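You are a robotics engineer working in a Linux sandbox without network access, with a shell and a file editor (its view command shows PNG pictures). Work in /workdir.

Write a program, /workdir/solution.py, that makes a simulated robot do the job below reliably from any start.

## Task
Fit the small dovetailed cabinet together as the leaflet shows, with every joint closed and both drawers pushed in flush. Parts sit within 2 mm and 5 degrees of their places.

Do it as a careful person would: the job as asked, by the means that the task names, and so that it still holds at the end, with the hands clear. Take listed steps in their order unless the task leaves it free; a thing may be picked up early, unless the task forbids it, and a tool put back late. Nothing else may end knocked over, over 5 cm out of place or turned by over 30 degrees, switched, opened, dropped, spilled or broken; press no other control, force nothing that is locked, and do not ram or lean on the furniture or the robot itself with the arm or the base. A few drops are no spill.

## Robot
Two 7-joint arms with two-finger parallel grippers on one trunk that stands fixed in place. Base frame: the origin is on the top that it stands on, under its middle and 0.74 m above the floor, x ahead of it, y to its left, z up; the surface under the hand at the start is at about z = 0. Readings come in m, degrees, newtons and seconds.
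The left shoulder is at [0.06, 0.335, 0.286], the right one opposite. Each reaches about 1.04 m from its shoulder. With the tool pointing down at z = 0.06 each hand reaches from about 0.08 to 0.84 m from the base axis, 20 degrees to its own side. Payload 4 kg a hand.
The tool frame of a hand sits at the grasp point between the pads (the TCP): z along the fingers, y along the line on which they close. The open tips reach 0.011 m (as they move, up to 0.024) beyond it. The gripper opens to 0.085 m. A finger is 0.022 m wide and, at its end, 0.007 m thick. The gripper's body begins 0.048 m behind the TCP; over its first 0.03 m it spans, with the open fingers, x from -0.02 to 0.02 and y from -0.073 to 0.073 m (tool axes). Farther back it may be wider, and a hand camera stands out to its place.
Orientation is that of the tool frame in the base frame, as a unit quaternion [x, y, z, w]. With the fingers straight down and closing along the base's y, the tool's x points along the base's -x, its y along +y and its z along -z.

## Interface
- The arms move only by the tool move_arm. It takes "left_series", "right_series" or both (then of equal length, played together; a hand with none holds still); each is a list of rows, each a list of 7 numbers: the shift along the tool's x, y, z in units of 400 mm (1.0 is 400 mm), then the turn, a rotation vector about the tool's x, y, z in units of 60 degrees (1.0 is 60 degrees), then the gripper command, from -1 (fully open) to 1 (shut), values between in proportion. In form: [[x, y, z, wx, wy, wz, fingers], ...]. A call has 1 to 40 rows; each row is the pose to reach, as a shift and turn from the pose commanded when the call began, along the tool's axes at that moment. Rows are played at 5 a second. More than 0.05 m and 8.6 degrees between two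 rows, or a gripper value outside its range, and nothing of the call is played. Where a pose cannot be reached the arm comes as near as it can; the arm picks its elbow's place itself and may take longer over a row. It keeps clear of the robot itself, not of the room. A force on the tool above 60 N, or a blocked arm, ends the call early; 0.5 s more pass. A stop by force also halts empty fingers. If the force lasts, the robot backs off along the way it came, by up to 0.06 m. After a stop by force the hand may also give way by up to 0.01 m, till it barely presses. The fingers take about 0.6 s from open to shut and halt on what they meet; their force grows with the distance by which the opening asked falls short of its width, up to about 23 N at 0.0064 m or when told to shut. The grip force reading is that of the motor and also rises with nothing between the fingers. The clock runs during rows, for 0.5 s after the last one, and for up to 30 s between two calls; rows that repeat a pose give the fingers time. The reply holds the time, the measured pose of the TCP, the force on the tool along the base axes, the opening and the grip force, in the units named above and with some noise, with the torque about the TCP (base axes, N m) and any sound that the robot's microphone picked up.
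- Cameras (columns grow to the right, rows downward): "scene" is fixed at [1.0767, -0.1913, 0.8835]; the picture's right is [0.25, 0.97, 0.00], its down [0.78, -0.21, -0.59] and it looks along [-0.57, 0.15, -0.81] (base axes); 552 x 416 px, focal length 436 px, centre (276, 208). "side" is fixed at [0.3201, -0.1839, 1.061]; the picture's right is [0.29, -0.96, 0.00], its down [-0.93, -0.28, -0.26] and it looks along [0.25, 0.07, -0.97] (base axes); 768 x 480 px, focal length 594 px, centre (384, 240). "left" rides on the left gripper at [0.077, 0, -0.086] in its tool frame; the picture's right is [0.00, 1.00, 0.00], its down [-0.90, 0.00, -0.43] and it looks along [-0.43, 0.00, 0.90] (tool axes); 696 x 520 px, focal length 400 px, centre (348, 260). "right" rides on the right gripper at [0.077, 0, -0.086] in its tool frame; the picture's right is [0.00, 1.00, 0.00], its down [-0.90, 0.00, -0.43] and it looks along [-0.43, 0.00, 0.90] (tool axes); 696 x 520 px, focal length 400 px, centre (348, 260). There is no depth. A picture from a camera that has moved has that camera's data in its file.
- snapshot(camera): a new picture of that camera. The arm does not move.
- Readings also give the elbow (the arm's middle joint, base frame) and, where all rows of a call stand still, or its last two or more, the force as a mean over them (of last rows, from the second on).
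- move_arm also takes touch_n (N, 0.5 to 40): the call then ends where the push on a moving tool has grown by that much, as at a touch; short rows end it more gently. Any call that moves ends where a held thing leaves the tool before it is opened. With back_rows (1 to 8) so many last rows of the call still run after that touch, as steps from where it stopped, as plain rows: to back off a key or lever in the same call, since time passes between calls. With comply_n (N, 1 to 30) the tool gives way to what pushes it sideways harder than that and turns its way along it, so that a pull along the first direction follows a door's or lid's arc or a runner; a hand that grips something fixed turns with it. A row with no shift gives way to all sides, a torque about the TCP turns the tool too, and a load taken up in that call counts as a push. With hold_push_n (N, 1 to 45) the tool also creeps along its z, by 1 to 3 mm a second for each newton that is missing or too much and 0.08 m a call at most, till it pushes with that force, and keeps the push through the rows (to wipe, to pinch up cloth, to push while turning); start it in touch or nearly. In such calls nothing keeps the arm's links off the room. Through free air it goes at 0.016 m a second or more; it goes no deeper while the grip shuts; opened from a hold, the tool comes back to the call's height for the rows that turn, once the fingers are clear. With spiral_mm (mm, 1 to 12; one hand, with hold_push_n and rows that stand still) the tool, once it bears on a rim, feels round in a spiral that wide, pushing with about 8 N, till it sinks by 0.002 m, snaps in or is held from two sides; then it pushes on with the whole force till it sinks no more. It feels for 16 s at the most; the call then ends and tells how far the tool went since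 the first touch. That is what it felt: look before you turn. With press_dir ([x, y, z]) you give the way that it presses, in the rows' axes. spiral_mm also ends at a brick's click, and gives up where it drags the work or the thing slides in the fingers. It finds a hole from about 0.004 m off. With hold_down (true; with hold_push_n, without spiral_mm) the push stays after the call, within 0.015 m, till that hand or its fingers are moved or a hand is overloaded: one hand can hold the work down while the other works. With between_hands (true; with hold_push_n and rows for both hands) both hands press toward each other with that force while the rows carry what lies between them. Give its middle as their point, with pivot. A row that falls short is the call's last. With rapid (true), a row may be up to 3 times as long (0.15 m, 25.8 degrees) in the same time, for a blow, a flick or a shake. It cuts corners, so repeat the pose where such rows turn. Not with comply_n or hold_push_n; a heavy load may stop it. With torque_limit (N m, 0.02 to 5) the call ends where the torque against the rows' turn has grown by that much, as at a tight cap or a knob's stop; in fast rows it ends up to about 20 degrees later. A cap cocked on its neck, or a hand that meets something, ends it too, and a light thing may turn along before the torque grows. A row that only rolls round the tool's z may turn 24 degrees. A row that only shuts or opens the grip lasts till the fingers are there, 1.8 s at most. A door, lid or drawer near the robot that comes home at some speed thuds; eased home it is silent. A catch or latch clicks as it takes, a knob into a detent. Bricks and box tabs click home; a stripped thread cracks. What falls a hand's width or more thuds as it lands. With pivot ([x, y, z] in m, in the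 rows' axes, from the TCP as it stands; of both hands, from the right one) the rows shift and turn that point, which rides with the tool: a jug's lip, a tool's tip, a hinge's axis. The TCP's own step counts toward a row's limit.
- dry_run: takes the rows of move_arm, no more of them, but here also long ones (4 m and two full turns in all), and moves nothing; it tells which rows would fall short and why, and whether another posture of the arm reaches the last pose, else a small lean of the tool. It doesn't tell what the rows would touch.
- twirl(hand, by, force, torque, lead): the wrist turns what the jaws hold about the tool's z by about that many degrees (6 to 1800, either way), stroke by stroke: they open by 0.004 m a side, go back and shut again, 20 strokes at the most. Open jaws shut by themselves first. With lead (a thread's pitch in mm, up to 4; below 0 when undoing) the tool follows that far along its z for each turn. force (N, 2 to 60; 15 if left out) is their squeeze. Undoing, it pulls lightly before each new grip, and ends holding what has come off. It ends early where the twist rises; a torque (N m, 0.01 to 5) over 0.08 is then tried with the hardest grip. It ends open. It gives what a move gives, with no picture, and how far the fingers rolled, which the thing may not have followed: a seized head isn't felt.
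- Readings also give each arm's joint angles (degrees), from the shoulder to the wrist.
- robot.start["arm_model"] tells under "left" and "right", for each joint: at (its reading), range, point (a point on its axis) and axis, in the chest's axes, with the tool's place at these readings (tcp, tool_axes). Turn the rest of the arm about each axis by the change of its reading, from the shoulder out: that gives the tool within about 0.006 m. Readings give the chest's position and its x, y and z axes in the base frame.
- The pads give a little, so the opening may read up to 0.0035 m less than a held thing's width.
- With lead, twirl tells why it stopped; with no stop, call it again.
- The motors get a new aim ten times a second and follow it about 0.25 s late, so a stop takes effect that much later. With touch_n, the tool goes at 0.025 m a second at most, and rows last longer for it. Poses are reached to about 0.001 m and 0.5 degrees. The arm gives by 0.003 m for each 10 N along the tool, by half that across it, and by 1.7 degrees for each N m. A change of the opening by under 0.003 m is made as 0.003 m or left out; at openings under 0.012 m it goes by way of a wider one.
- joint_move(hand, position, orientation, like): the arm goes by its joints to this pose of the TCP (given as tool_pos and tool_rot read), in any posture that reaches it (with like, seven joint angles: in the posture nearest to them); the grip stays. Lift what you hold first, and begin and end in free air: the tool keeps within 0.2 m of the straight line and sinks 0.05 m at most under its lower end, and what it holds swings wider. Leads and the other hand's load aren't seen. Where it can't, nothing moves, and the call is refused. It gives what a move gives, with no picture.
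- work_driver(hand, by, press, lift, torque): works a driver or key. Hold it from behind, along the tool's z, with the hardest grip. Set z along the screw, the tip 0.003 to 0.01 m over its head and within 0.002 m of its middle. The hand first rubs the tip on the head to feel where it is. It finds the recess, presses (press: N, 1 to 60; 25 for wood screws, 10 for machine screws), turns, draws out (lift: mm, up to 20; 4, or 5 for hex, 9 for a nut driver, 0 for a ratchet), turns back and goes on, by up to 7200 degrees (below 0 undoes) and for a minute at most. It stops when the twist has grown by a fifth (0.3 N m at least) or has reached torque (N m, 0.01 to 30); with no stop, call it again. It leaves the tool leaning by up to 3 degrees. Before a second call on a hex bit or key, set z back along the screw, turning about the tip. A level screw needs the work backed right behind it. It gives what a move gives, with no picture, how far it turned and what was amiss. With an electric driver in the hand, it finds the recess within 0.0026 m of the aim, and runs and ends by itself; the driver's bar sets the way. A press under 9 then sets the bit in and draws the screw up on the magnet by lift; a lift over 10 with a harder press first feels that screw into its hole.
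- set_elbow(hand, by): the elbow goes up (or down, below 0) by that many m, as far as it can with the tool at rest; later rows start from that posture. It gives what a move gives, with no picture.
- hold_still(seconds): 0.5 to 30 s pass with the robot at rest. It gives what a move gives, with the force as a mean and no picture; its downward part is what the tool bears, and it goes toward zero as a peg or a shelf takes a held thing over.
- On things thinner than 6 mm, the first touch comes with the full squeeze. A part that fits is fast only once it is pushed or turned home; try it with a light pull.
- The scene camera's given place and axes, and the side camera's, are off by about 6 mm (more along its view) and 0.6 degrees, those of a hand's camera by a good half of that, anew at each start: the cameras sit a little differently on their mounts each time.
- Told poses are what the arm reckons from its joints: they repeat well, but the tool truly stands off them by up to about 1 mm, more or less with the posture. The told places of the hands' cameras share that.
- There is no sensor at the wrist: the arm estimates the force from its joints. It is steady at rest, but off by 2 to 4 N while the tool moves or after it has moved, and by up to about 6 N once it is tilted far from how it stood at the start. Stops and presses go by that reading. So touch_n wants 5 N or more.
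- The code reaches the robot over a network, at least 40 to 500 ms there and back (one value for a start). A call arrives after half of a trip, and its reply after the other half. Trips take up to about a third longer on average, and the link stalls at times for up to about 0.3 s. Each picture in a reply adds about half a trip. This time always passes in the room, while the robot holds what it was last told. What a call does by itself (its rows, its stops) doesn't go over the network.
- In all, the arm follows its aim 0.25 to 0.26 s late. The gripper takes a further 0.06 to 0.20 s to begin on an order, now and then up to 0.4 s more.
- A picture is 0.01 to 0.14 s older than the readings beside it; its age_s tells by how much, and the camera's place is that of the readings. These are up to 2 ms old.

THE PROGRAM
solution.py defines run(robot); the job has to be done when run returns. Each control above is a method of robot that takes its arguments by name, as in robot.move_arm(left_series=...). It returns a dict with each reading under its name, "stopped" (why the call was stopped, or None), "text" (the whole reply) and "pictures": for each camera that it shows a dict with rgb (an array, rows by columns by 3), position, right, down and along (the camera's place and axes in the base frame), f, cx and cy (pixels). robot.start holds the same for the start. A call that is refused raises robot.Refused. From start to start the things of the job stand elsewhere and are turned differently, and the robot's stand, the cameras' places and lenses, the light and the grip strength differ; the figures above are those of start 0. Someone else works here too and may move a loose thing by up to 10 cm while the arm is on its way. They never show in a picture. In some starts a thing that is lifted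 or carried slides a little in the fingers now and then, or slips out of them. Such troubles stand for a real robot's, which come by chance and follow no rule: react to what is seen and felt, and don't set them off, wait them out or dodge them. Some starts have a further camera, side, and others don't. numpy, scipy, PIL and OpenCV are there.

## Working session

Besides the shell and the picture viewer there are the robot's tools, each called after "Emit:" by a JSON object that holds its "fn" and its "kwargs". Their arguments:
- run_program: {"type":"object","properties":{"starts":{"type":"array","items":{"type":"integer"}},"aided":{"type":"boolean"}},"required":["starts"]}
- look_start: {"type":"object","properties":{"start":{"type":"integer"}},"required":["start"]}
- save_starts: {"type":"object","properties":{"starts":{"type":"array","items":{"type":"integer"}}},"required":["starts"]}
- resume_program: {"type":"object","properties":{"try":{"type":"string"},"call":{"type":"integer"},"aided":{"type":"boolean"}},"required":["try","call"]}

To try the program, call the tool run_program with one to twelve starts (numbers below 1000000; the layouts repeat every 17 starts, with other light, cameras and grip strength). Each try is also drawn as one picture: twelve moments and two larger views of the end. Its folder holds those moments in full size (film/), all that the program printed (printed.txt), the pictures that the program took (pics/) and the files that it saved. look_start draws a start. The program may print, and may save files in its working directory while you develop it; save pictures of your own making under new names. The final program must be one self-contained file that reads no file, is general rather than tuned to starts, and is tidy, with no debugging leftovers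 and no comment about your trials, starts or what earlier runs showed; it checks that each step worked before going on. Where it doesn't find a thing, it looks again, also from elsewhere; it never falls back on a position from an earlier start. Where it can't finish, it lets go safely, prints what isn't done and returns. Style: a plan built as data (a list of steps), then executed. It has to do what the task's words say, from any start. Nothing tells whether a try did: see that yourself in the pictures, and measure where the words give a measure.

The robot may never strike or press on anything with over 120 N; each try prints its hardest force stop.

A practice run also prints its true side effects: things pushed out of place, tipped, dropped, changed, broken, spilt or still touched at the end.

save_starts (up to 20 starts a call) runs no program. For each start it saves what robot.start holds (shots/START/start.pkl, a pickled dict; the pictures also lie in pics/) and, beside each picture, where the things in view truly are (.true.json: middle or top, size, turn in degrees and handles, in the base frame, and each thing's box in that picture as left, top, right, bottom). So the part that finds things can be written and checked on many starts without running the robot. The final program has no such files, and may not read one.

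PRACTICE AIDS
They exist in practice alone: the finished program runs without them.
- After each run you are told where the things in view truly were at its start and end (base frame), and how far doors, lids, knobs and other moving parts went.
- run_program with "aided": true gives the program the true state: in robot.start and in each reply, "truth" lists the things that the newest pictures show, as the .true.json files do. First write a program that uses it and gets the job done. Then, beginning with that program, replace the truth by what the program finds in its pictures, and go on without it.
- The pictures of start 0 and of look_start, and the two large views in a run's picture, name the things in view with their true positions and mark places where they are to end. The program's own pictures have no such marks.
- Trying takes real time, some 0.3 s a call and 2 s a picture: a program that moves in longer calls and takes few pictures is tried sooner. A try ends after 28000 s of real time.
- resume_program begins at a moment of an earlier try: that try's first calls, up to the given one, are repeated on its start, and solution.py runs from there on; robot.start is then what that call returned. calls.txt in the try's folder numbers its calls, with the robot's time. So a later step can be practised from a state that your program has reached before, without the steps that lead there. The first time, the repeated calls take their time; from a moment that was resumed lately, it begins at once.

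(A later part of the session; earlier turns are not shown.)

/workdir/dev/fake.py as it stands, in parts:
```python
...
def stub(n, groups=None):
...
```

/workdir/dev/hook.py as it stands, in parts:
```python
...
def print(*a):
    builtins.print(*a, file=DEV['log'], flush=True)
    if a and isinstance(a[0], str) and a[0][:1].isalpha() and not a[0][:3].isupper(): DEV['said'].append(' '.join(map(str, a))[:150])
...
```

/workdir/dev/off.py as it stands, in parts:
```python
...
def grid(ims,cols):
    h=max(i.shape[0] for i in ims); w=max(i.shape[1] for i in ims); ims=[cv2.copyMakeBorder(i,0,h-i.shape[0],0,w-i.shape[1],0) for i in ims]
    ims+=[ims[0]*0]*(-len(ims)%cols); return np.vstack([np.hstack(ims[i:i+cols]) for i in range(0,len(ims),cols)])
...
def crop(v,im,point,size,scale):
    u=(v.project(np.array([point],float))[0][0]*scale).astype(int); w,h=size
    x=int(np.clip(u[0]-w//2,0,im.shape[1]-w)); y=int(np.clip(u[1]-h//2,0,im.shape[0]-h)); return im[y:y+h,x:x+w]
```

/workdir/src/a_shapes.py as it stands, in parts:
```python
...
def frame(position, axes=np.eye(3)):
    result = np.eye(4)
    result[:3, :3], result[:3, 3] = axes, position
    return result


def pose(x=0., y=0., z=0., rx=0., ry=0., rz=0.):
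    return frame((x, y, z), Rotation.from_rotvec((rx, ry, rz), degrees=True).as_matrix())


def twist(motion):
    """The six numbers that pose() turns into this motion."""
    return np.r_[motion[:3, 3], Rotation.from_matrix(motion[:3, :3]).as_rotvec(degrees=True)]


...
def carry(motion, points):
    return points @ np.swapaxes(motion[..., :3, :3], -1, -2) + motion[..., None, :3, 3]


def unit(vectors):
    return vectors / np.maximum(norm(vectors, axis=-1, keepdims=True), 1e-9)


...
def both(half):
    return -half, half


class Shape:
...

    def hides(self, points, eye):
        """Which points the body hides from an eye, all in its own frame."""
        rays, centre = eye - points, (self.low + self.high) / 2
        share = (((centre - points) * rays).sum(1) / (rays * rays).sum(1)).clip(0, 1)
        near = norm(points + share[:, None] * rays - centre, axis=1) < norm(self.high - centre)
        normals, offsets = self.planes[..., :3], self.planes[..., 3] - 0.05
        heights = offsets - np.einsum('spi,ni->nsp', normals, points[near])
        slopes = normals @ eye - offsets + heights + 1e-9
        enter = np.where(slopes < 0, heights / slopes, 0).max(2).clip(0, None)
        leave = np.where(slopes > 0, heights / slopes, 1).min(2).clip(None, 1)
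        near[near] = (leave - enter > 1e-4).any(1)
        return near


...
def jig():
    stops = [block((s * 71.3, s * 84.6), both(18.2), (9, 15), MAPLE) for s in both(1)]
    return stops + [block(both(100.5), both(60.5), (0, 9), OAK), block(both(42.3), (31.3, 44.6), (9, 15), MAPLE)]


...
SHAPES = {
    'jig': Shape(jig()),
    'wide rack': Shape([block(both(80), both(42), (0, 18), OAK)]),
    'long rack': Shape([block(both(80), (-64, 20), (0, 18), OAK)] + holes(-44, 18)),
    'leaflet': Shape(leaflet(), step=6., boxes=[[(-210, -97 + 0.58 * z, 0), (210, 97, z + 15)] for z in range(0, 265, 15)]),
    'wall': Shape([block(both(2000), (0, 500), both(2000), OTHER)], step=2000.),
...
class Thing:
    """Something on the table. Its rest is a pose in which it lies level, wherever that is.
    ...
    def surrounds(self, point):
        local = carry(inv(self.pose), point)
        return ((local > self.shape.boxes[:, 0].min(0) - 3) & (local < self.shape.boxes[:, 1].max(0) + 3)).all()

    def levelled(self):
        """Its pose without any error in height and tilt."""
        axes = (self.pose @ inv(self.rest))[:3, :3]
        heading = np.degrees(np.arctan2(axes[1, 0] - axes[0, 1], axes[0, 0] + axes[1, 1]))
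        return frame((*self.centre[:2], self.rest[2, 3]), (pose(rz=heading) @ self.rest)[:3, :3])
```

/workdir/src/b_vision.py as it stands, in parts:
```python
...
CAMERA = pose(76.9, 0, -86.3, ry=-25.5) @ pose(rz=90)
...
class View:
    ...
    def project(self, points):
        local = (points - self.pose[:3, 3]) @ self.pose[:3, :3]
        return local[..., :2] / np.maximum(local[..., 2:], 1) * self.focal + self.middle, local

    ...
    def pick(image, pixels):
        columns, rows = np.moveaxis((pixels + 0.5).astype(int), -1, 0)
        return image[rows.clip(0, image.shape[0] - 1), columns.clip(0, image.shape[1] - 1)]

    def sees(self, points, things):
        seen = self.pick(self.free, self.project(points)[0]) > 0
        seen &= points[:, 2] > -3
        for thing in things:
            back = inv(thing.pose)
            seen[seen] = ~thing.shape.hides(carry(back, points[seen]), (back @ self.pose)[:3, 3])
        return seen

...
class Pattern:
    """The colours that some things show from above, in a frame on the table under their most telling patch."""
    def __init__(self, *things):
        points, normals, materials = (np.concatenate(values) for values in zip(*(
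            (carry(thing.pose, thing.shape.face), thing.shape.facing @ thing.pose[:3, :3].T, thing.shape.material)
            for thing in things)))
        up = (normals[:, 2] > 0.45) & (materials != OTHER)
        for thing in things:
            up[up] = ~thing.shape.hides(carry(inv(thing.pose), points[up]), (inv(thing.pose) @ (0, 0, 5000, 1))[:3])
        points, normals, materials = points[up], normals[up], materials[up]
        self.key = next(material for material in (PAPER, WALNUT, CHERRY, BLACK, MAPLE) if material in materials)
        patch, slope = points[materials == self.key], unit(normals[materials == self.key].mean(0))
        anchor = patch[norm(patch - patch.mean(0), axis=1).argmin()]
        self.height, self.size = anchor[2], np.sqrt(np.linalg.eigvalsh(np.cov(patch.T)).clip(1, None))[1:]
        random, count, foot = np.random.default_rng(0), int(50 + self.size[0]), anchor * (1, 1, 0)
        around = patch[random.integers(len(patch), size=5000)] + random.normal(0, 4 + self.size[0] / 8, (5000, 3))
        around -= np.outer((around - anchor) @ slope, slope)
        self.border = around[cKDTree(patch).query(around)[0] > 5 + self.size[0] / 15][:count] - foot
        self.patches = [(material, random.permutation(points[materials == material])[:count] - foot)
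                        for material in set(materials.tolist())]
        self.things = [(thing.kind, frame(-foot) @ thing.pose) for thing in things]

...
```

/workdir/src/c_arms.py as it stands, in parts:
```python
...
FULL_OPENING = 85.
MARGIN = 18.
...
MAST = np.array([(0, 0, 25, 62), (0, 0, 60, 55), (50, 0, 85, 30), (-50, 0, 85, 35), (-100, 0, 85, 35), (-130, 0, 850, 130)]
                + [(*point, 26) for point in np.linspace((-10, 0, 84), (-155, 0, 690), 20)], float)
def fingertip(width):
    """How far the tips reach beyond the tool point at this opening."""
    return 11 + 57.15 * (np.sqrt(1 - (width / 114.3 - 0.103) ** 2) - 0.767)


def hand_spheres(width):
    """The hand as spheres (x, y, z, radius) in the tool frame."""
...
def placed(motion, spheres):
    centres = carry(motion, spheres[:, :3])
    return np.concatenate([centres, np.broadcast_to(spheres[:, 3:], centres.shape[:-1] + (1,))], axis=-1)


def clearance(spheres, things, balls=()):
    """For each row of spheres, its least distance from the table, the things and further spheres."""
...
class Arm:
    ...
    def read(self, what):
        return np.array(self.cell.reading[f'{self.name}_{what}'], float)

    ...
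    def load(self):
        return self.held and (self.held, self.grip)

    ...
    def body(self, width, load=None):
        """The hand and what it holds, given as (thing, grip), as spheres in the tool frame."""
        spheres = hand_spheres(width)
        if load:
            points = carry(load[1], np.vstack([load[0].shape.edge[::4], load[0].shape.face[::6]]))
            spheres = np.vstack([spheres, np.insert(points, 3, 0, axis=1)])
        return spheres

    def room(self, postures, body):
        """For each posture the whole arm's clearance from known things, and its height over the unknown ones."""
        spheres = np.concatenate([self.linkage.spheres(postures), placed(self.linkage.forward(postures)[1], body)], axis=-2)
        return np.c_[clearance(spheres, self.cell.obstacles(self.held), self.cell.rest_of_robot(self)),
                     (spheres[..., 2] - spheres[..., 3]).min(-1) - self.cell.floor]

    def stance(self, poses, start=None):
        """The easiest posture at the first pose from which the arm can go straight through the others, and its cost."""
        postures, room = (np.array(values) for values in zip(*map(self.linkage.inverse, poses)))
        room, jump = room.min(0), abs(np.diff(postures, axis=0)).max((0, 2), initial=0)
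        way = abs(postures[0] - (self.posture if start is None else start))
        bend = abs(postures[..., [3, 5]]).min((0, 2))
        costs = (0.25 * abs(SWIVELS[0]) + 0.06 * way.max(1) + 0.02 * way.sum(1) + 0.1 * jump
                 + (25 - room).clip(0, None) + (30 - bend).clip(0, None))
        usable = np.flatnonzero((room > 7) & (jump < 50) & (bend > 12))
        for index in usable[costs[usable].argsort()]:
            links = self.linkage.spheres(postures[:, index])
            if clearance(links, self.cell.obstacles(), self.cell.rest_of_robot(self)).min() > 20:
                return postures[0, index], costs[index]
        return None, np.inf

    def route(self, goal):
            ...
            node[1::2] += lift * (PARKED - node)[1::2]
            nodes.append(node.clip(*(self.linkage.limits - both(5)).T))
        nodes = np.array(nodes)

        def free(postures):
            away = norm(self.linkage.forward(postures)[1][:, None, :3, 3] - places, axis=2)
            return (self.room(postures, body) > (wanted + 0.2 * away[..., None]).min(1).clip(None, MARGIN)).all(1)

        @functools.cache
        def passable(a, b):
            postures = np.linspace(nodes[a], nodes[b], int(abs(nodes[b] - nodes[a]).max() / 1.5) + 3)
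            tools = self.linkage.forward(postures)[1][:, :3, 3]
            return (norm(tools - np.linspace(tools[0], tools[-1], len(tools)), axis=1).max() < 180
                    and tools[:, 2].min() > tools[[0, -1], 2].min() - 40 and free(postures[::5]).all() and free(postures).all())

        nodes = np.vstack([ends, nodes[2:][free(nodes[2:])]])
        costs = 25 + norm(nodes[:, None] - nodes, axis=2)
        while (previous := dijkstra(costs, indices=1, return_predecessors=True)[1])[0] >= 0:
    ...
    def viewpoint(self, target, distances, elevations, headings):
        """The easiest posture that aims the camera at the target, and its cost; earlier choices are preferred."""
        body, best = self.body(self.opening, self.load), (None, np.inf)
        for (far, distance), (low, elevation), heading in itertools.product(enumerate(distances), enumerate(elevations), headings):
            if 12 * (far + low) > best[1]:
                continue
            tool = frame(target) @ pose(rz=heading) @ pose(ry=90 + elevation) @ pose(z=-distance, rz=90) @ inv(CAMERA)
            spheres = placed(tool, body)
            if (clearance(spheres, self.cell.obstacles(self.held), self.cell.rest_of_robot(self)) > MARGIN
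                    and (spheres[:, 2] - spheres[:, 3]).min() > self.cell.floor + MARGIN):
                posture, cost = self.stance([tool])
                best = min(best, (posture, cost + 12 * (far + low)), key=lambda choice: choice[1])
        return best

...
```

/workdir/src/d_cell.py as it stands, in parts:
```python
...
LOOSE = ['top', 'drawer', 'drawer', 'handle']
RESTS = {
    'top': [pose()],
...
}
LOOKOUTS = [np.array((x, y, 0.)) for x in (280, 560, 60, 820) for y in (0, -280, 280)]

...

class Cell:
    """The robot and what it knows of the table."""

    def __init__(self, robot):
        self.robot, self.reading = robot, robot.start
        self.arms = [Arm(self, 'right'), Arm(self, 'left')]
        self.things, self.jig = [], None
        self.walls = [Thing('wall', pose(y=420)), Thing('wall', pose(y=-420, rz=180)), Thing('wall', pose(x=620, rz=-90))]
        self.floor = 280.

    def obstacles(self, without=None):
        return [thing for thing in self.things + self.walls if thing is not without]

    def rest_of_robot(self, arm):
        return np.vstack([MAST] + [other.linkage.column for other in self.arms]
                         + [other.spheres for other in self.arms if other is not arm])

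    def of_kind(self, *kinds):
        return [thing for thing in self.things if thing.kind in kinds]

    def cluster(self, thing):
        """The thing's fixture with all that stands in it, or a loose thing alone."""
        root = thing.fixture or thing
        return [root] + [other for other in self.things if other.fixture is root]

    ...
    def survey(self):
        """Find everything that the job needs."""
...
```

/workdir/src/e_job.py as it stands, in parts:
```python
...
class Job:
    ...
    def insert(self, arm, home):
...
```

View /workdir/pics/v.png

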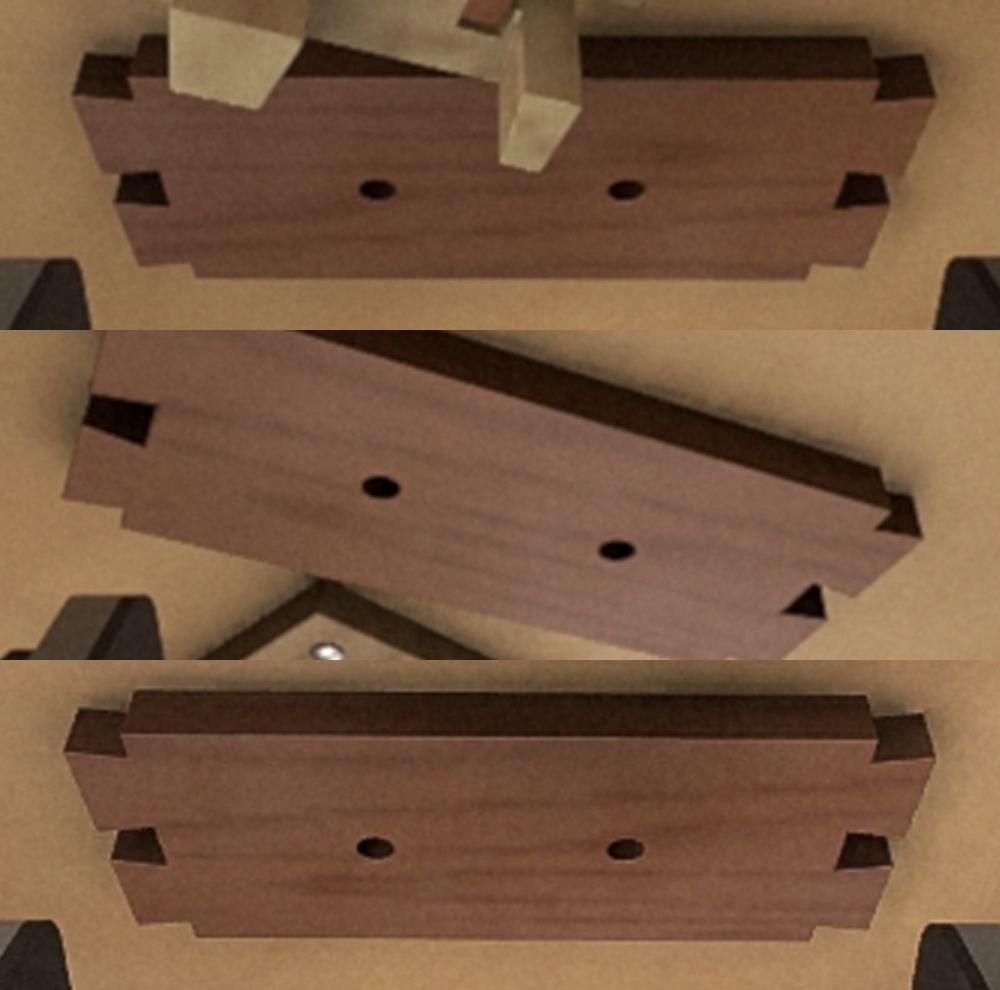

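```bash
cd /workdir; cp src/e_job.py dev/e_job_old.txt; rm src/e_job.py; cat > src/e_grasps.py <<'E'
# --------------------------------------------------------------------------------- grasps

Pinch = namedtuple('Pinch', 'axis box cost')
Pinch.__doc__ = """Two opposite faces of a box in a part, along one of the part's axes, that the pads can close on."""

Grasp = namedtuple('Grasp', 'cost grip width')
Grasp.__doc__ = """A hold on a part; the grip is the part's pose in the tool frame."""

Pickup = namedtuple('Pickup', 'cost arm part grasp opening posture')

PINCHES = {
    'side': [Pinch(1, (both(5), both(30), both(29.65)), 0), Pinch(0, (both(5), (-30, 19.45), both(19.9)), 35),
             Pinch(2, (both(5), both(4), both(29.65)), 20)],
    'back panel': [Pinch(axis, (both(63.5), both(1.9), both(19.85)), 0) for axis in (1, 2)],
    'divider': [Pinch(axis, (both(3.85), both(24.3), both(22.8)), 0) for axis in (0, 1, 2)],
    'top': [Pinch(axis, (both(59.6), both(30), both(5)), 0) for axis in (1, 2)],
    'handle': [Pinch(0, (both(36), both(6), (4.5, 14.5)), 0), Pinch(1, (both(36), both(6), (4.5, 14.5)), 45)],
    'drawer': [Pinch(0, (both(27.5), (-18, 29), both(19.5)), 0), Pinch(2, (both(27.2), (-18, 29), both(19.5)), 20),
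               Pinch(1, (both(27), (-18, -12.15), both(19.5)), 30), Pinch(1, (both(23), (26.3, 30), both(19.5)), 30),
               Pinch(1, (both(27), (-18, 30), both(19.5)), 20)],
}
PAD = np.array([(x, 0, -back) for x in np.arange(-10.5, 11) for back in np.arange(0.5, 30)])
HOVER = 65.


def grasps(part):
    """The ways to take a part from above as it lies, the best first."""
    result = []
    for pinch in PINCHES[part.kind]:
        axis, box = part.pose[:3, pinch.axis], np.array(list(itertools.product(*pinch.box)))
        if abs(axis[2]) > 0.35:
            continue
        along = unit(np.cross(axis, Z))
        local = inv(frame(carry(part.pose, box).mean(0), np.array([along, axis, np.cross(along, axis)]).T)) @ part.pose
        length, width, height = np.ptp(carry(local, box), axis=0)
        for lean, turn, depth in itertools.product(range(-60, 61, 10), (0, 180), (22, 14, 8, 5, 2.6)):
            tip = pose(ry=lean) @ pose(rx=180) @ pose(rz=turn)
            tip[2, 3] = height / 2 - depth - carry(tip, PAD)[:, 2].min()
            pad = carry(tip, PAD)
            pad = pad[abs(pad[:, 2]) < height / 2, 0]
            for shift in (0, 7, -7, 14, -14, 22, -22, 34, -34, 48, -48):
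                if abs(shift) < length / 2 and (area := (abs(pad - pad.mean() + shift) < length / 2).sum()) > 12:
                    tool = frame((shift - pad.mean(), 0, 0)) @ tip @ frame(-fingertip(width) * Z)
                    cost = pinch.cost + 300 / np.sqrt(area) + 0.4 * abs(shift) + 0.15 * abs(lean)
                    result.append(Grasp(cost, inv(tool) @ local, width))
    return sorted(result, key=lambda grasp: grasp.cost)


def ends_of_reach(tool):
    """The tool's poses on its way to a grasp from behind, and away from it upward."""
    return [tool @ pose(z=-HOVER), tool, pose(z=HOVER) @ tool]


def opening_for(cell, part, grasp):
    """The widest useful opening with which a hand gets to a grasp, or None."""
    tool = part.pose @ inv(grasp.grip)
    if clearance(placed(tool, hand_spheres(grasp.width)), cell.obstacles(part), cell.stand) > 0.8:
        way = np.array([tool @ frame(-back * Z) for back in (0, 6, 15, 30, HOVER)])
        for opening in np.minimum(grasp.width + np.array([20, 12, 7]), FULL_OPENING):
            if clearance(placed(way, hand_spheres(opening)), cell.obstacles(), cell.stand).min() > 1:
                return opening


def pickups(cell, part, grasp):
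    """The arms that can take the part by this grasp, and how."""
    if opening := opening_for(cell, part, grasp):
        for arm in cell.arms:
            posture, cost = arm.stance(ends_of_reach(part.pose @ inv(grasp.grip)))
            if posture is not None:
                cost += grasp.cost + (grasp.width + 20 - opening) / 2 + 25 * arm.parked + 15 * (not arm.lens.calibrated)
                yield Pickup(cost, arm, part, grasp, opening, posture)


def room_to_let_go(cell, part, tool, width):
    way = np.array([tool @ frame(-back * Z) for back in (0, 10, 25, HOVER)])
    return all(clearance(placed(way, hand_spheres(opening)), cell.obstacles(part), cell.stand).min() > 0.5
               for opening in (width, min(width + 12, FULL_OPENING)))


def free_spots(cell, part):
    """Places on the table with room for the part and a hand, those in the middle first."""
    spots = np.array([(x, y, 0.) for x in range(180, 750, 60) for y in range(-360, 361, 60)])
    spheres = np.insert(spots + 1000 * Z, 3, 0, axis=1)
    radius = norm(part.shape.high) + 45
    for thing in cell.obstacles(part):
        local = carry(inv(thing.pose), spots + thing.centre * Z)
        spots = spots[norm(local - local.clip(thing.shape.low, thing.shape.high), axis=1) > radius]
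    ahead = carry(inv(cell.jig.pose), spots)
    in_the_way = (abs(ahead[:, 0]) < 160) & (ahead[:, 1] < 0) & (ahead[:, 1] > -260)
    return spots[(norm(spots - (420, 0, 0), axis=1) + 150 * in_the_way).argsort()]


def landings(cell, arm, part, grasp, start, rests):
    """Poses on the table in which an arm can put down what it holds by this grasp, each with a posture and a cost."""
    spots = free_spots(cell, part)[:16:2]
    for rest in rests:
        axes = (rest @ inv(grasp.grip))[:3, :3]
        if abs(axes[2, 1]) < 0.3 and axes[2, 2] < -0.45:
            for spot, heading in itertools.product(spots, range(0, 360, 30)):
                place = pose(*spot, rz=heading) @ rest
                tool = place @ inv(grasp.grip)
                if room_to_let_go(cell, part, tool, grasp.width):
                    posture, cost = arm.stance(ends_of_reach(tool)[::-1], start)
                    if posture is not None:
                        yield place, posture, cost
E
cat > src/f_joints.py <<'E'


# ---------------------------------------------------------------------------- the cabinet

Joint = namedtuple('Joint', 'way gates entry hosts approach twins')
Joint.__doc__ = """How a part goes in: its way, the offsets from home at which it is lined up by sight and those through
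which it then goes by touch, the parts that take it, how the fingers best point, and the turns that leave it the same."""


def above(*heights):
    return [pose(z=height) for height in heights]


def nose_up(depth, height, tilt):
    """A drawer whose rear lower edge is so deep in its opening and so high over the floor."""
    return pose(0, depth - 18, height - 19.5, rx=tilt) @ pose(0, -30, 19.5)


HALF_TURNS = [pose(), pose(rz=180), pose(rx=180), pose(ry=180)]
JOINTS = {
    'side': Joint(-Z, above(28, 13), above(6, 0), 'bottom', -Z, HALF_TURNS[:1]),
    'back panel': Joint(-Z, above(58, 43), above(36.5, 31, 0), 'side', -Z, HALF_TURNS),
    'divider': Joint(-Z, above(50, 7), above(0), 'bottom', -Z, HALF_TURNS),
    'top': Joint(-Z, above(28, 13), above(6, 0), 'side', -Z, HALF_TURNS[:1]),
    'handle': Joint(-Z, above(24, 10), above(4, 0), 'top', -Z, HALF_TURNS[:2]),
    'drawer': Joint(Y, [nose_up(-22, 55, 6), nose_up(-18, 6, 6), nose_up(-5, 1.8, 6)],
                    [nose_up(2.5, 1.8, 6), nose_up(2.5, -0.4, 6), nose_up(6, -0.3, 0), nose_up(25, 0.2, 0)],
                    'bottom', unit(0.5 * Y - Z), HALF_TURNS[:1]),
}
NUDGES = [pose(0.45 * x, 0.45 * y) for x, y in
          ((0, 0), (0, 0), (0, 1), (0, -1), (1, 0), (-1, 0), (1, 2), (-1, -2), (2, -1), (-2, 1), (0, 0))]
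KNOB = np.array([0, -30.4, -2])


class Place:
    """Where one part belongs in the cabinet."""

    def __init__(self, cell, kind, home):
        self.cell, self.kind, self.home, self.joint = cell, kind, home, JOINTS[kind]

    @property
    def part(self):
        return next((thing for thing in self.cell.things if thing.home is self.home), None)

    @property
    def spares(self):
        return [thing for thing in self.cell.of_kind(self.kind) if thing.home is None]

    def seat(self, offset=np.eye(4)):
        """The part's pose at an offset from its home, going by the parts that take it as they now stand."""
        bottom, drawn, found = self.cell.of_kind('bottom')[0].pose, [], []
        for host in self.cell.of_kind(self.joint.hosts):
            points = np.array([(host.home[0, 3], self.home[1, 3] + step, 0) for step in both(3)])
            drawn += list(points[:, :2] @ (1, 1j))
            found += list(carry(inv(bottom) @ host.pose @ inv(host.home), points)[:, :2] @ (1, 1j))
        turn = np.angle(np.vdot(drawn - np.mean(drawn), found - np.mean(found)))
        shift = np.mean(found) - np.mean(drawn) * np.exp(1j * turn)
        return (bottom @ pose(shift.real, shift.imag, rz=np.degrees(turn))
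                @ frame(self.home[:3, 3]) @ offset @ frame((0, 0, 0), self.home[:3, :3]))

    def lag(self, part, offset=np.eye(4)):
        """How far the part's last corner and its first one are short of an offset from home, along its way."""
        corners = np.array(list(itertools.product(*zip(part.shape.low, part.shape.high))))
        short = (carry(self.seat(offset), corners) - carry(part.pose, corners)) @ self.cell.jig.pose[:3, :3] @ self.joint.way
        return short.max(), short.min()

    def passage(self, part, grasp):
        """The tool's first, last and parting pose on the way in, if the hand and the part have room."""
        cell, way = self.cell, np.array([self.seat(offset) for offset in self.joint.gates + self.joint.entry])
        tools, strangers = way @ inv(grasp.grip), [thing for thing in cell.obstacles(part) if thing not in cell.cluster(cell.jig)]
        if (clearance(placed(tools, hand_spheres(grasp.width)), cell.obstacles(part), cell.stand).min() > 1.5
                and room_to_let_go(cell, part, tools[-1], grasp.width)
                and clearance(placed(way, np.insert(part.shape.edge[::4], 3, 0, axis=1)), strangers).min() > 3):
            return [tools[0], tools[-1], tools[-1] @ pose(z=-HOVER)]

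    def holds(self, part):
        """Grasps of the part as it lies with which it could go in, each with the turn under which it does."""
        result = []
        for grasp, twin in itertools.product(grasps(part), self.joint.twins):
            axes = self.home[:3, :3] @ (grasp.grip @ twin)[:3, :3].T
            if abs(axes[2, 1]) < 0.3 and axes[2, 2] < -0.4:
                lean = np.degrees(np.arccos(min(1, axes[:, 2] @ self.joint.approach)))
                blind = max(0, axes[:2, 0] @ self.joint.way[:2])
                result.append((grasp._replace(cost=grasp.cost + 0.6 * lean + 30 * blind), twin))
        return sorted(result, key=lambda hold: hold[0].cost)

    def transfer(self, part, holds):
        """The best way for one hand to take the part straight to this place: a pickup and a turn, or None."""
        best, least = None, np.inf
        for grasp, twin in holds:
            if grasp.cost + 20 > least:
                break
            if opening_for(self.cell, part, grasp) and (way := self.passage(part, grasp._replace(grip=grasp.grip @ twin))):
                for pickup in pickups(self.cell, part, grasp):
                    cost = pickup.cost + pickup.arm.stance(way, pickup.posture)[1]
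                    if cost < least:
                        best, least = (pickup._replace(cost=cost), twin), cost
        return best

    def detour(self, part):
        """A pickup and a pose on the table from which the part can then be taken straight to this place, or None."""
        cell, lies = self.cell, part.pose
        starts = distinct(pickup for grasp in grasps(part) for pickup in pickups(cell, part, grasp))
        try:
            for rest in resting(part.kind):
                part.pose = rest
                holds = [hold for hold in self.holds(part)[:300] if self.passage(part, hold[0]._replace(grip=hold[0].grip @ hold[1]))]
                for pickup in starts if holds else ():
                    options = itertools.islice(landings(cell, pickup.arm, part, pickup.grasp, pickup.posture, [rest]), 36)
                    best, least = None, np.inf
                    for part.pose, _, cost in sorted(options, key=lambda option: option[2])[:16]:
                        if (onward := self.transfer(part, holds[:40])) and cost + onward[0].cost < least:
                            best, least = part.pose, cost + onward[0].cost
                    if best is not None:
                        return pickup, best
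        finally:
            part.pose = lies


def distinct(pickups, count=200):
    """The best of the first few pickups for each arm and each way in which the fingers point at the part."""
    best = {}
    for pickup in sorted(itertools.islice(pickups, count), key=lambda pickup: pickup.cost):
        best.setdefault((pickup.arm, *np.round(pickup.grasp.grip[2, :3], 1)), pickup)
    return list(best.values())
E
python3 - <<'E'
p='/workdir/src/e_grasps.py'; s=open(p).read()
s=s.replace("    spheres = np.insert(spots + 1000 * Z, 3, 0, axis=1)\n",""); open(p,'w').write(s)
p='/workdir/src/d_cell.py'; s=open(p).read()
a=s.index("RESTS = {"); b=s.index("LOOKOUTS")
s=s[:a]+'''ON_EACH_FACE = [pose(), pose(rx=90), pose(rx=-90), pose(ry=90), pose(ry=-90), pose(rx=180)]
RESTS = {
    'side': [ON_EACH_FACE[5], *ON_EACH_FACE[:5]],
    'back panel': ON_EACH_FACE[:2],
    'divider': [pose(), pose(rx=90), pose(ry=90)],
    'top': ON_EACH_FACE,
    'drawer': [pose(), *ON_EACH_FACE[2:]],
    'handle': [pose(), pose(rx=103)],
}
'''+s[b:]
a=s.index("@functools.cache\ndef lying"); b=s.index("class Cell:")
s=s[:a]+'''def resting(kind):
    """The poses in which a part can rest on the table, one for each way up."""
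    return [pose(z=-carry(rest, SHAPES[kind].corners)[:, 2].min()) @ rest for rest in RESTS[kind]]


@functools.cache
def lying(kind):
    return [Pattern(Thing(kind, rest)) for rest in resting(kind)]


'''+s[b:]
s=s.replace('''    def rest_of_robot(self, arm):
        return np.vstack([MAST] + [other.linkage.column for other in self.arms]
                         + [other.spheres for other in self.arms if other is not arm])
''','''    def rest_of_robot(self, arm):
        return np.vstack([self.stand] + [other.spheres for other in self.arms if other is not arm])
''')
s=s.replace("        self.things, self.jig = [], None\n","        self.stand = np.vstack([MAST] + [arm.linkage.column for arm in self.arms])\n        self.things, self.jig = [], None\n")
open(p,'w').write(s)
p='/workdir/src/c_arms.py'; s=open(p).read()
s=s.replace("if clearance(links, self.cell.obstacles(), self.cell.rest_of_robot(self)).min() > 20:","if clearance(links, self.cell.obstacles(self.held), self.cell.stand).min() > 20:")
s=s.replace("""            if (clearance(spheres, self.cell.obstacles(self.held), self.cell.rest_of_robot(self)) > MARGIN
                    and (spheres[:, 2] - spheres[:, 3]).min() > self.cell.floor + MARGIN):
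""","""            if (clearance(spheres, things, self.cell.stand) > MARGIN and (spheres[:, 2] - spheres[:, 3]).min() > self.cell.floor + 10
                    and not any(thing.hides(target[None], (tool @ CAMERA)[:3, 3])[0] for thing in things if not thing.surrounds(target))):
""")
s=s.replace("body, best = self.body(self.opening, self.load), (None, np.inf)","body, things, best = self.body(self.opening, self.load), self.cell.obstacles(self.held), (None, np.inf)")
open(p,'w').write(s)
p='/workdir/src/a_shapes.py'; s=open(p).read()
s=s.replace('''    def levelled(self):''','''    def hides(self, points, eye):
        return self.shape.hides(*(carry(inv(self.pose), np.vstack([points, eye]))[part] for part in (slice(-1), -1)))

    def levelled(self):''')
s=s.replace('''        return self.shape.hides(*(carry(inv(self.pose), np.vstack([points, eye]))[part] for part in (slice(-1), -1)))
''','''        local = carry(inv(self.pose), np.vstack([points, eye]))
        return self.shape.hides(local[:-1], local[-1])
''')
open(p,'w').write(s)
p='/workdir/src/b_vision.py'; s=open(p).read()
s=s.replace('''            back = inv(thing.pose)
            seen[seen] = ~thing.shape.hides(carry(back, points[seen]), (back @ self.pose)[:3, 3])
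''','''            seen[seen] = ~thing.hides(points[seen], self.pose[:3, 3])
''')
s=s.replace("up[up] = ~thing.shape.hides(carry(inv(thing.pose), points[up]), (inv(thing.pose) @ (0, 0, 5000, 1))[:3])","up[up] = ~thing.hides(points[up], 5000 * Z)")
open(p,'w').write(s)
E
cat > dev/f3.py <<'E'
exec(open('/workdir/dev/fake.py').read())
H=[('side',pose(65.2,0,24.9)),('side',pose(-65.2,0,24.9,ry=180)),('back panel',pose(0,21.8,24.85)),('divider',pose(0,-5.7,24.45)),('top',pose(0,0,49.8)),('handle',pose(0,0,62.1)),('drawer',pose(32,-12,24.5)),('drawer',pose(-32,-12,24.5))]
def desc(p,pl=None,tw=np.eye(4)):
    T=p.part.pose@inv(p.grasp.grip); s='%s%d w%.0f l%.0f'%(p.arm.name[0],p.cost,p.grasp.width,np.degrees(np.arccos(-T[2,2])))
    if pl: s+='/%.0f'%np.degrees(np.arccos(-(pl.home@inv(p.grasp.grip@tw))[2,2]))
    return s+' g%s'%p.grasp.grip[[0,2],3].round().astype(int).tolist()
for n in map(int,sys.argv[1:]):
    robot=stub(n); Cell.calibrate=lambda c,arm:setattr(arm.lens,'calibrated',True); t0=time.time(); out=[]
    cell=Cell(robot); cell.survey(); cell.of_kind('bottom')[0].home=pose()
    for kind,home in H:
        pl=Place(cell,kind,home); t1=time.time()
        c=[t for p in pl.spares if (t:=pl.transfer(p,pl.holds(p)))]
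        if c: p,tw=min(c,key=lambda t:t[0].cost); part=p.part; out.append(kind[:4]+':'+desc(p,pl,tw))
        else:
            part=pl.spares[0]; d=pl.detour(part)
            if d:
                out.append(kind[:4]+':DETOUR '+desc(d[0])+str(twist(d[1]).round())); part.pose=d[1]; p,tw=pl.transfer(part,pl.holds(part)); out[-1]+=' then '+desc(p,pl,tw)
            else: out.append(kind[:4]+':NONE')
        if time.time()-t1>8: out[-1]+=' %.0fs'%(time.time()-t1)
        part.pose,part.home,part.fixture=pl.seat(),home,cell.jig
    print(n,' | '.join(out if n==0 else out[4:]),'%.0fs'%(time.time()-t0),flush=True)
E
(python3 dev/f3.py 0 1 2 3 4 5 6 7 8 > /tmp/a.txt 2>&1 & python3 dev/f3.py 9 10 11 12 13 14 15 16 > /tmp/b.txt 2>&1; wait); cat /tmp/a.txt /tmp/b.txt | cut -c1-420
```

```text
/workdir/dev/f3.py:4: RuntimeWarning: invalid value encountered in arccos
  T=p.part.pose@inv(p.grasp.grip); s='%s%d w%.0f l%.0f'%(p.arm.name[0],p.cost,p.grasp.width,np.degrees(np.arccos(-T[2,2])))
/workdir/dev/f3.py:5: RuntimeWarning: invalid value encountered in arccos
  if pl: s+='/%.0f'%np.degrees(np.arccos(-(pl.home@inv(p.grasp.grip@tw))[2,2]))
0 side:r34 w60 l0/0 g[0, 26] | side:r37 w60 l0/0 g[0, 26] | back:r26 w4 l0/0 g[0, 22] | divi:r33 w8 l0/0 g[0, 25] | top:r65 w60 l10/10 g[-20, 21] | hand:r49 w72 lnan/nan g[0, 16] | draw:r63 w55 l10/10 g[-6, 28] | draw:r93 w55 l20/20 g[-21, 21] 11s
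1 top:l85 w60 lnan/nan g[0, 18] | hand:r50 w72 l0/0 g[0, 16] | draw:r91 w55 l0/0 g[-9, 34] 10s | draw:l133 w55 l10/10 g[-19, 24] 9s 26s
2 top:r58 w60 l0/0 g[0, 18] | hand:r55 w72 lnan/nan g[0, 16] | draw:r69 w55 l10/10 g[-6, 28] | draw:l93 w55 lnan/nan g[-9, 25] 11s
3 top:l92 w60 l0/0 g[0, 18] | hand:r50 w72 l0/0 g[0, 22] | draw:r64 w55 l0/0 g[-8, 25] | draw:r61 w55 l10/10 g[-5, 34] 8s
4 top:r53 w60 l10/10 g[1, 17] | hand:r98 w12 l10/10 g[-2, 26] | draw:r65 w55 l10/10 g[-6, 28] | draw:r62 w55 l20/20 g[-11, 25] 7s
5 top:r60 w60 l0/0 g[22, 15] | hand:r57 w72 l10/10 g[-2, 17] | draw:r83 w55 l10/10 g[-5, 34] | draw:l122 w55 l10/10 g[-6, 28] 15s
6 top:r56 w60 l10/10 g[1, 17] | hand:r53 w72 l0/0 g[0, 16] | draw:r75 w55 l20/20 g[-10, 33] | draw:l110 w55 l10/10 g[-18, 16] 14s
7 top:r52 w60 l10/10 g[-1, 17] | hand:r58 w72 l10/10 g[-2, 17] | draw:r55 w55 l10/10 g[-6, 28] | draw:r73 w55 l0/0 g[-9, 25] 7s
8 top:NONE 20s | hand:r55 w72 l0/nan g[0, 22] | draw:r61 w55 l20/20 g[-11, 25] | draw:r93 w55 l20/20 g[-21, 21] 30s
/workdir/dev/f3.py:4: RuntimeWarning: invalid value encountered in arccos
  T=p.part.pose@inv(p.grasp.grip); s='%s%d w%.0f l%.0f'%(p.arm.name[0],p.cost,p.grasp.width,np.degrees(np.arccos(-T[2,2])))
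/workdir/dev/f3.py:5: RuntimeWarning: invalid value encountered in arccos
  if pl: s+='/%.0f'%np.degrees(np.arccos(-(pl.home@inv(p.grasp.grip@tw))[2,2]))
9 top:r64 w60 l10/10 g[1, 17] | hand:r52 w72 lnan/0 g[0, 16] | draw:r58 w55 lnan/nan g[-8, 25] | draw:r67 w55 l10/10 g[-6, 28] 6s
10 top:r62 w60 l0/0 g[-34, 15] | hand:r64 w72 l10/10 g[2, 17] | draw:r69 w55 l10/10 g[-6, 28] | draw:r103 w55 l20/20 g[11, 25] 10s
11 top:r54 w60 l10/10 g[1, 17] | hand:r49 w72 lnan/nan g[0, 16] | draw:r69 w55 l10/10 g[-18, 16] | draw:r114 w55 l30/30 g[-23, 29] 13s
12 top:r47 w60 l0/nan g[0, 18] | hand:r45 w72 l0/0 g[0, 16] | draw:r82 w55 l10/10 g[-18, 16] 14s | draw:r122 w55 l30/30 g[-24, 18] 10s 26s
13 top:r48 w60 l0/0 g[0, 18] | hand:r98 w72 l20/20 g[4, 18] | draw:r69 w55 l10/10 g[-6, 28] 9s | draw:r112 w55 l20/20 g[-21, 21] 8s 21s
14 top:l98 w60 l0/0 g[-48, 15] | hand:l86 w72 l0/0 g[0, 16] | draw:r68 w55 l10/10 g[-6, 28] | draw:l107 w55 l10/10 g[-18, 16] 15s
15 top:r58 w60 l10/10 g[1, 17] | hand:r50 w72 l0/0 g[0, 16] | draw:r75 w55 l10/10 g[-6, 28] | draw:r79 w55 l10/10 g[-5, 34] 6s
16 top:r54 w60 l0/0 g[0, 18] | hand:NONE | draw:r94 w55 l30/30 g[-24, 18] | draw:r96 w55 l30/30 g[-24, 18] 17s
```

```bash
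cd /workdir; cat > /tmp/d.py <<'E'
exec(open('/workdir/dev/fake.py').read())
import collections
robot=stub(16); Cell.calibrate=lambda c,arm:setattr(arm.lens,'calibrated',True)
cell=Cell(robot); cell.survey(); cell.of_kind('bottom')[0].home=pose()
H=[('side',pose(65.2,0,24.9)),('side',pose(-65.2,0,24.9,ry=180)),('back panel',pose(0,21.8,24.85)),('divider',pose(0,-5.7,24.45)),('top',pose(0,0,49.8)),('handle',pose(0,0,62.1))]
for kind,home in H[:-1]:
    pl=Place(cell,kind,home); part=pl.spares[0]; part.pose,part.home,part.fixture=pl.seat(),home,cell.jig
pl=Place(cell,*H[-1]); part=pl.spares[0]; print(twist(inv(cell.jig.pose)@part.pose), resting('handle')[1][2,3])
c=collections.Counter()
for g,tw in pl.holds(part):
    T=part.pose@inv(g.grip); sp=placed(T,hand_spheres(g.width))
    c[round(np.degrees(np.arccos(-T[2,2]))),bool(opening_for(cell,part,g)),bool(pl.passage(part,g._replace(grip=g.grip@tw))),clearance(sp,[])>.8,clearance(sp,cell.obstacles(part))>.8]+=1
print(c)
print([round(np.degrees(np.arccos(-(inv(g.grip@inv(part.pose)))[2,2]))) for g in grasps(part) if opening_for(cell,part,g)][:30])
E
python3 /tmp/d.py; python3 -c "
import json,glob
for f in glob.glob('/workdir/shots/16/pics/*scene.true.json')+glob.glob('/workdir/shots/33/pics/*scene.true.json')+glob.glob('/workdir/shots/50/pics/*scene.true.json'): print([t for t in json.load(open(f))['things'] if 'handle' in t['name']])"
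```

```text
[53.   85.    5.5  98.97 33.12 26.34] 8.43315751366586
Counter({(60, False, False, np.False_, np.False_): 14, (50, False, False, np.False_, np.False_): 12, (40, False, False, np.True_, np.False_): 8, (40, False, True, np.False_, np.False_): 6, (60, False, False, np.True_, np.False_): 6, (50, False, False, np.True_, np.False_): 4, (40, False, False, np.False_, np.False_): 2})
[]
[{'name': 'cabinet handle', 'centre': [0.43, 0.017, 0.009], 'size': [0.072, 0.012, 0.029], 'yaw': -53.0, 'tilt': 103, 'foot_top_z': [0.0, 0.018], 'box': [235, 214, 244, 227]}]
[{'name': 'cabinet handle', 'centre': [0.43, 0.017, 0.009], 'size': [0.072, 0.012, 0.029], 'yaw': -53.0, 'tilt': 103, 'foot_top_z': [0.0, 0.018], 'box': [281, 192, 308, 203]}]
[{'name': 'cabinet handle', 'centre': [0.43, 0.017, 0.009], 'size': [0.072, 0.012, 0.029], 'yaw': -53.0, 'tilt': 103, 'foot_top_z': [0.0, 0.018], 'box': [170, 252, 208, 269]}]
```

```bash
cd /workdir; ls runs/009_start33 runs/009_start33/pics | head -40; python3 - <<'E'
exec(open('/workdir/dev/off.py').read())
vs,th,L=survey('/workdir/runs/009_start33/survey.pkl')
p=np.array([430.,17,9]); ims=[]
for v in vs:
    u,l=v.project(p[None])
    if v.pick(v.free,u)[0] and l[0,2]<400:
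        sc=l[0,2]/60; im=cv2.resize((v.rgb[:,:,::-1]*255).astype(np.uint8),None,fx=sc,fy=sc,interpolation=cv2.INTER_CUBIC); ims.append(crop(v,im,p,(640,480),sc))
print(len(ims)); cv2.imwrite('/workdir/pics/v.png',grid(ims[:4],2))
E
```

```text
runs/009_start33:
calls.txt
film
film.png
pics
printed.txt
solution.py
survey.pkl

runs/009_start33/pics:
000_left.json
000_left.png
000_right.json
000_right.png
000_scene.json
000_scene.png
000_side.json
000_side.png
004_right.json
004_right.png
007_right.json
007_right.png
009_right.json
009_right.png
012_right.json
012_right.png
016_left.json
016_left.png
018_left.json
018_left.png
021_left.json
021_left.png
023_left.json
023_left.png
2
```

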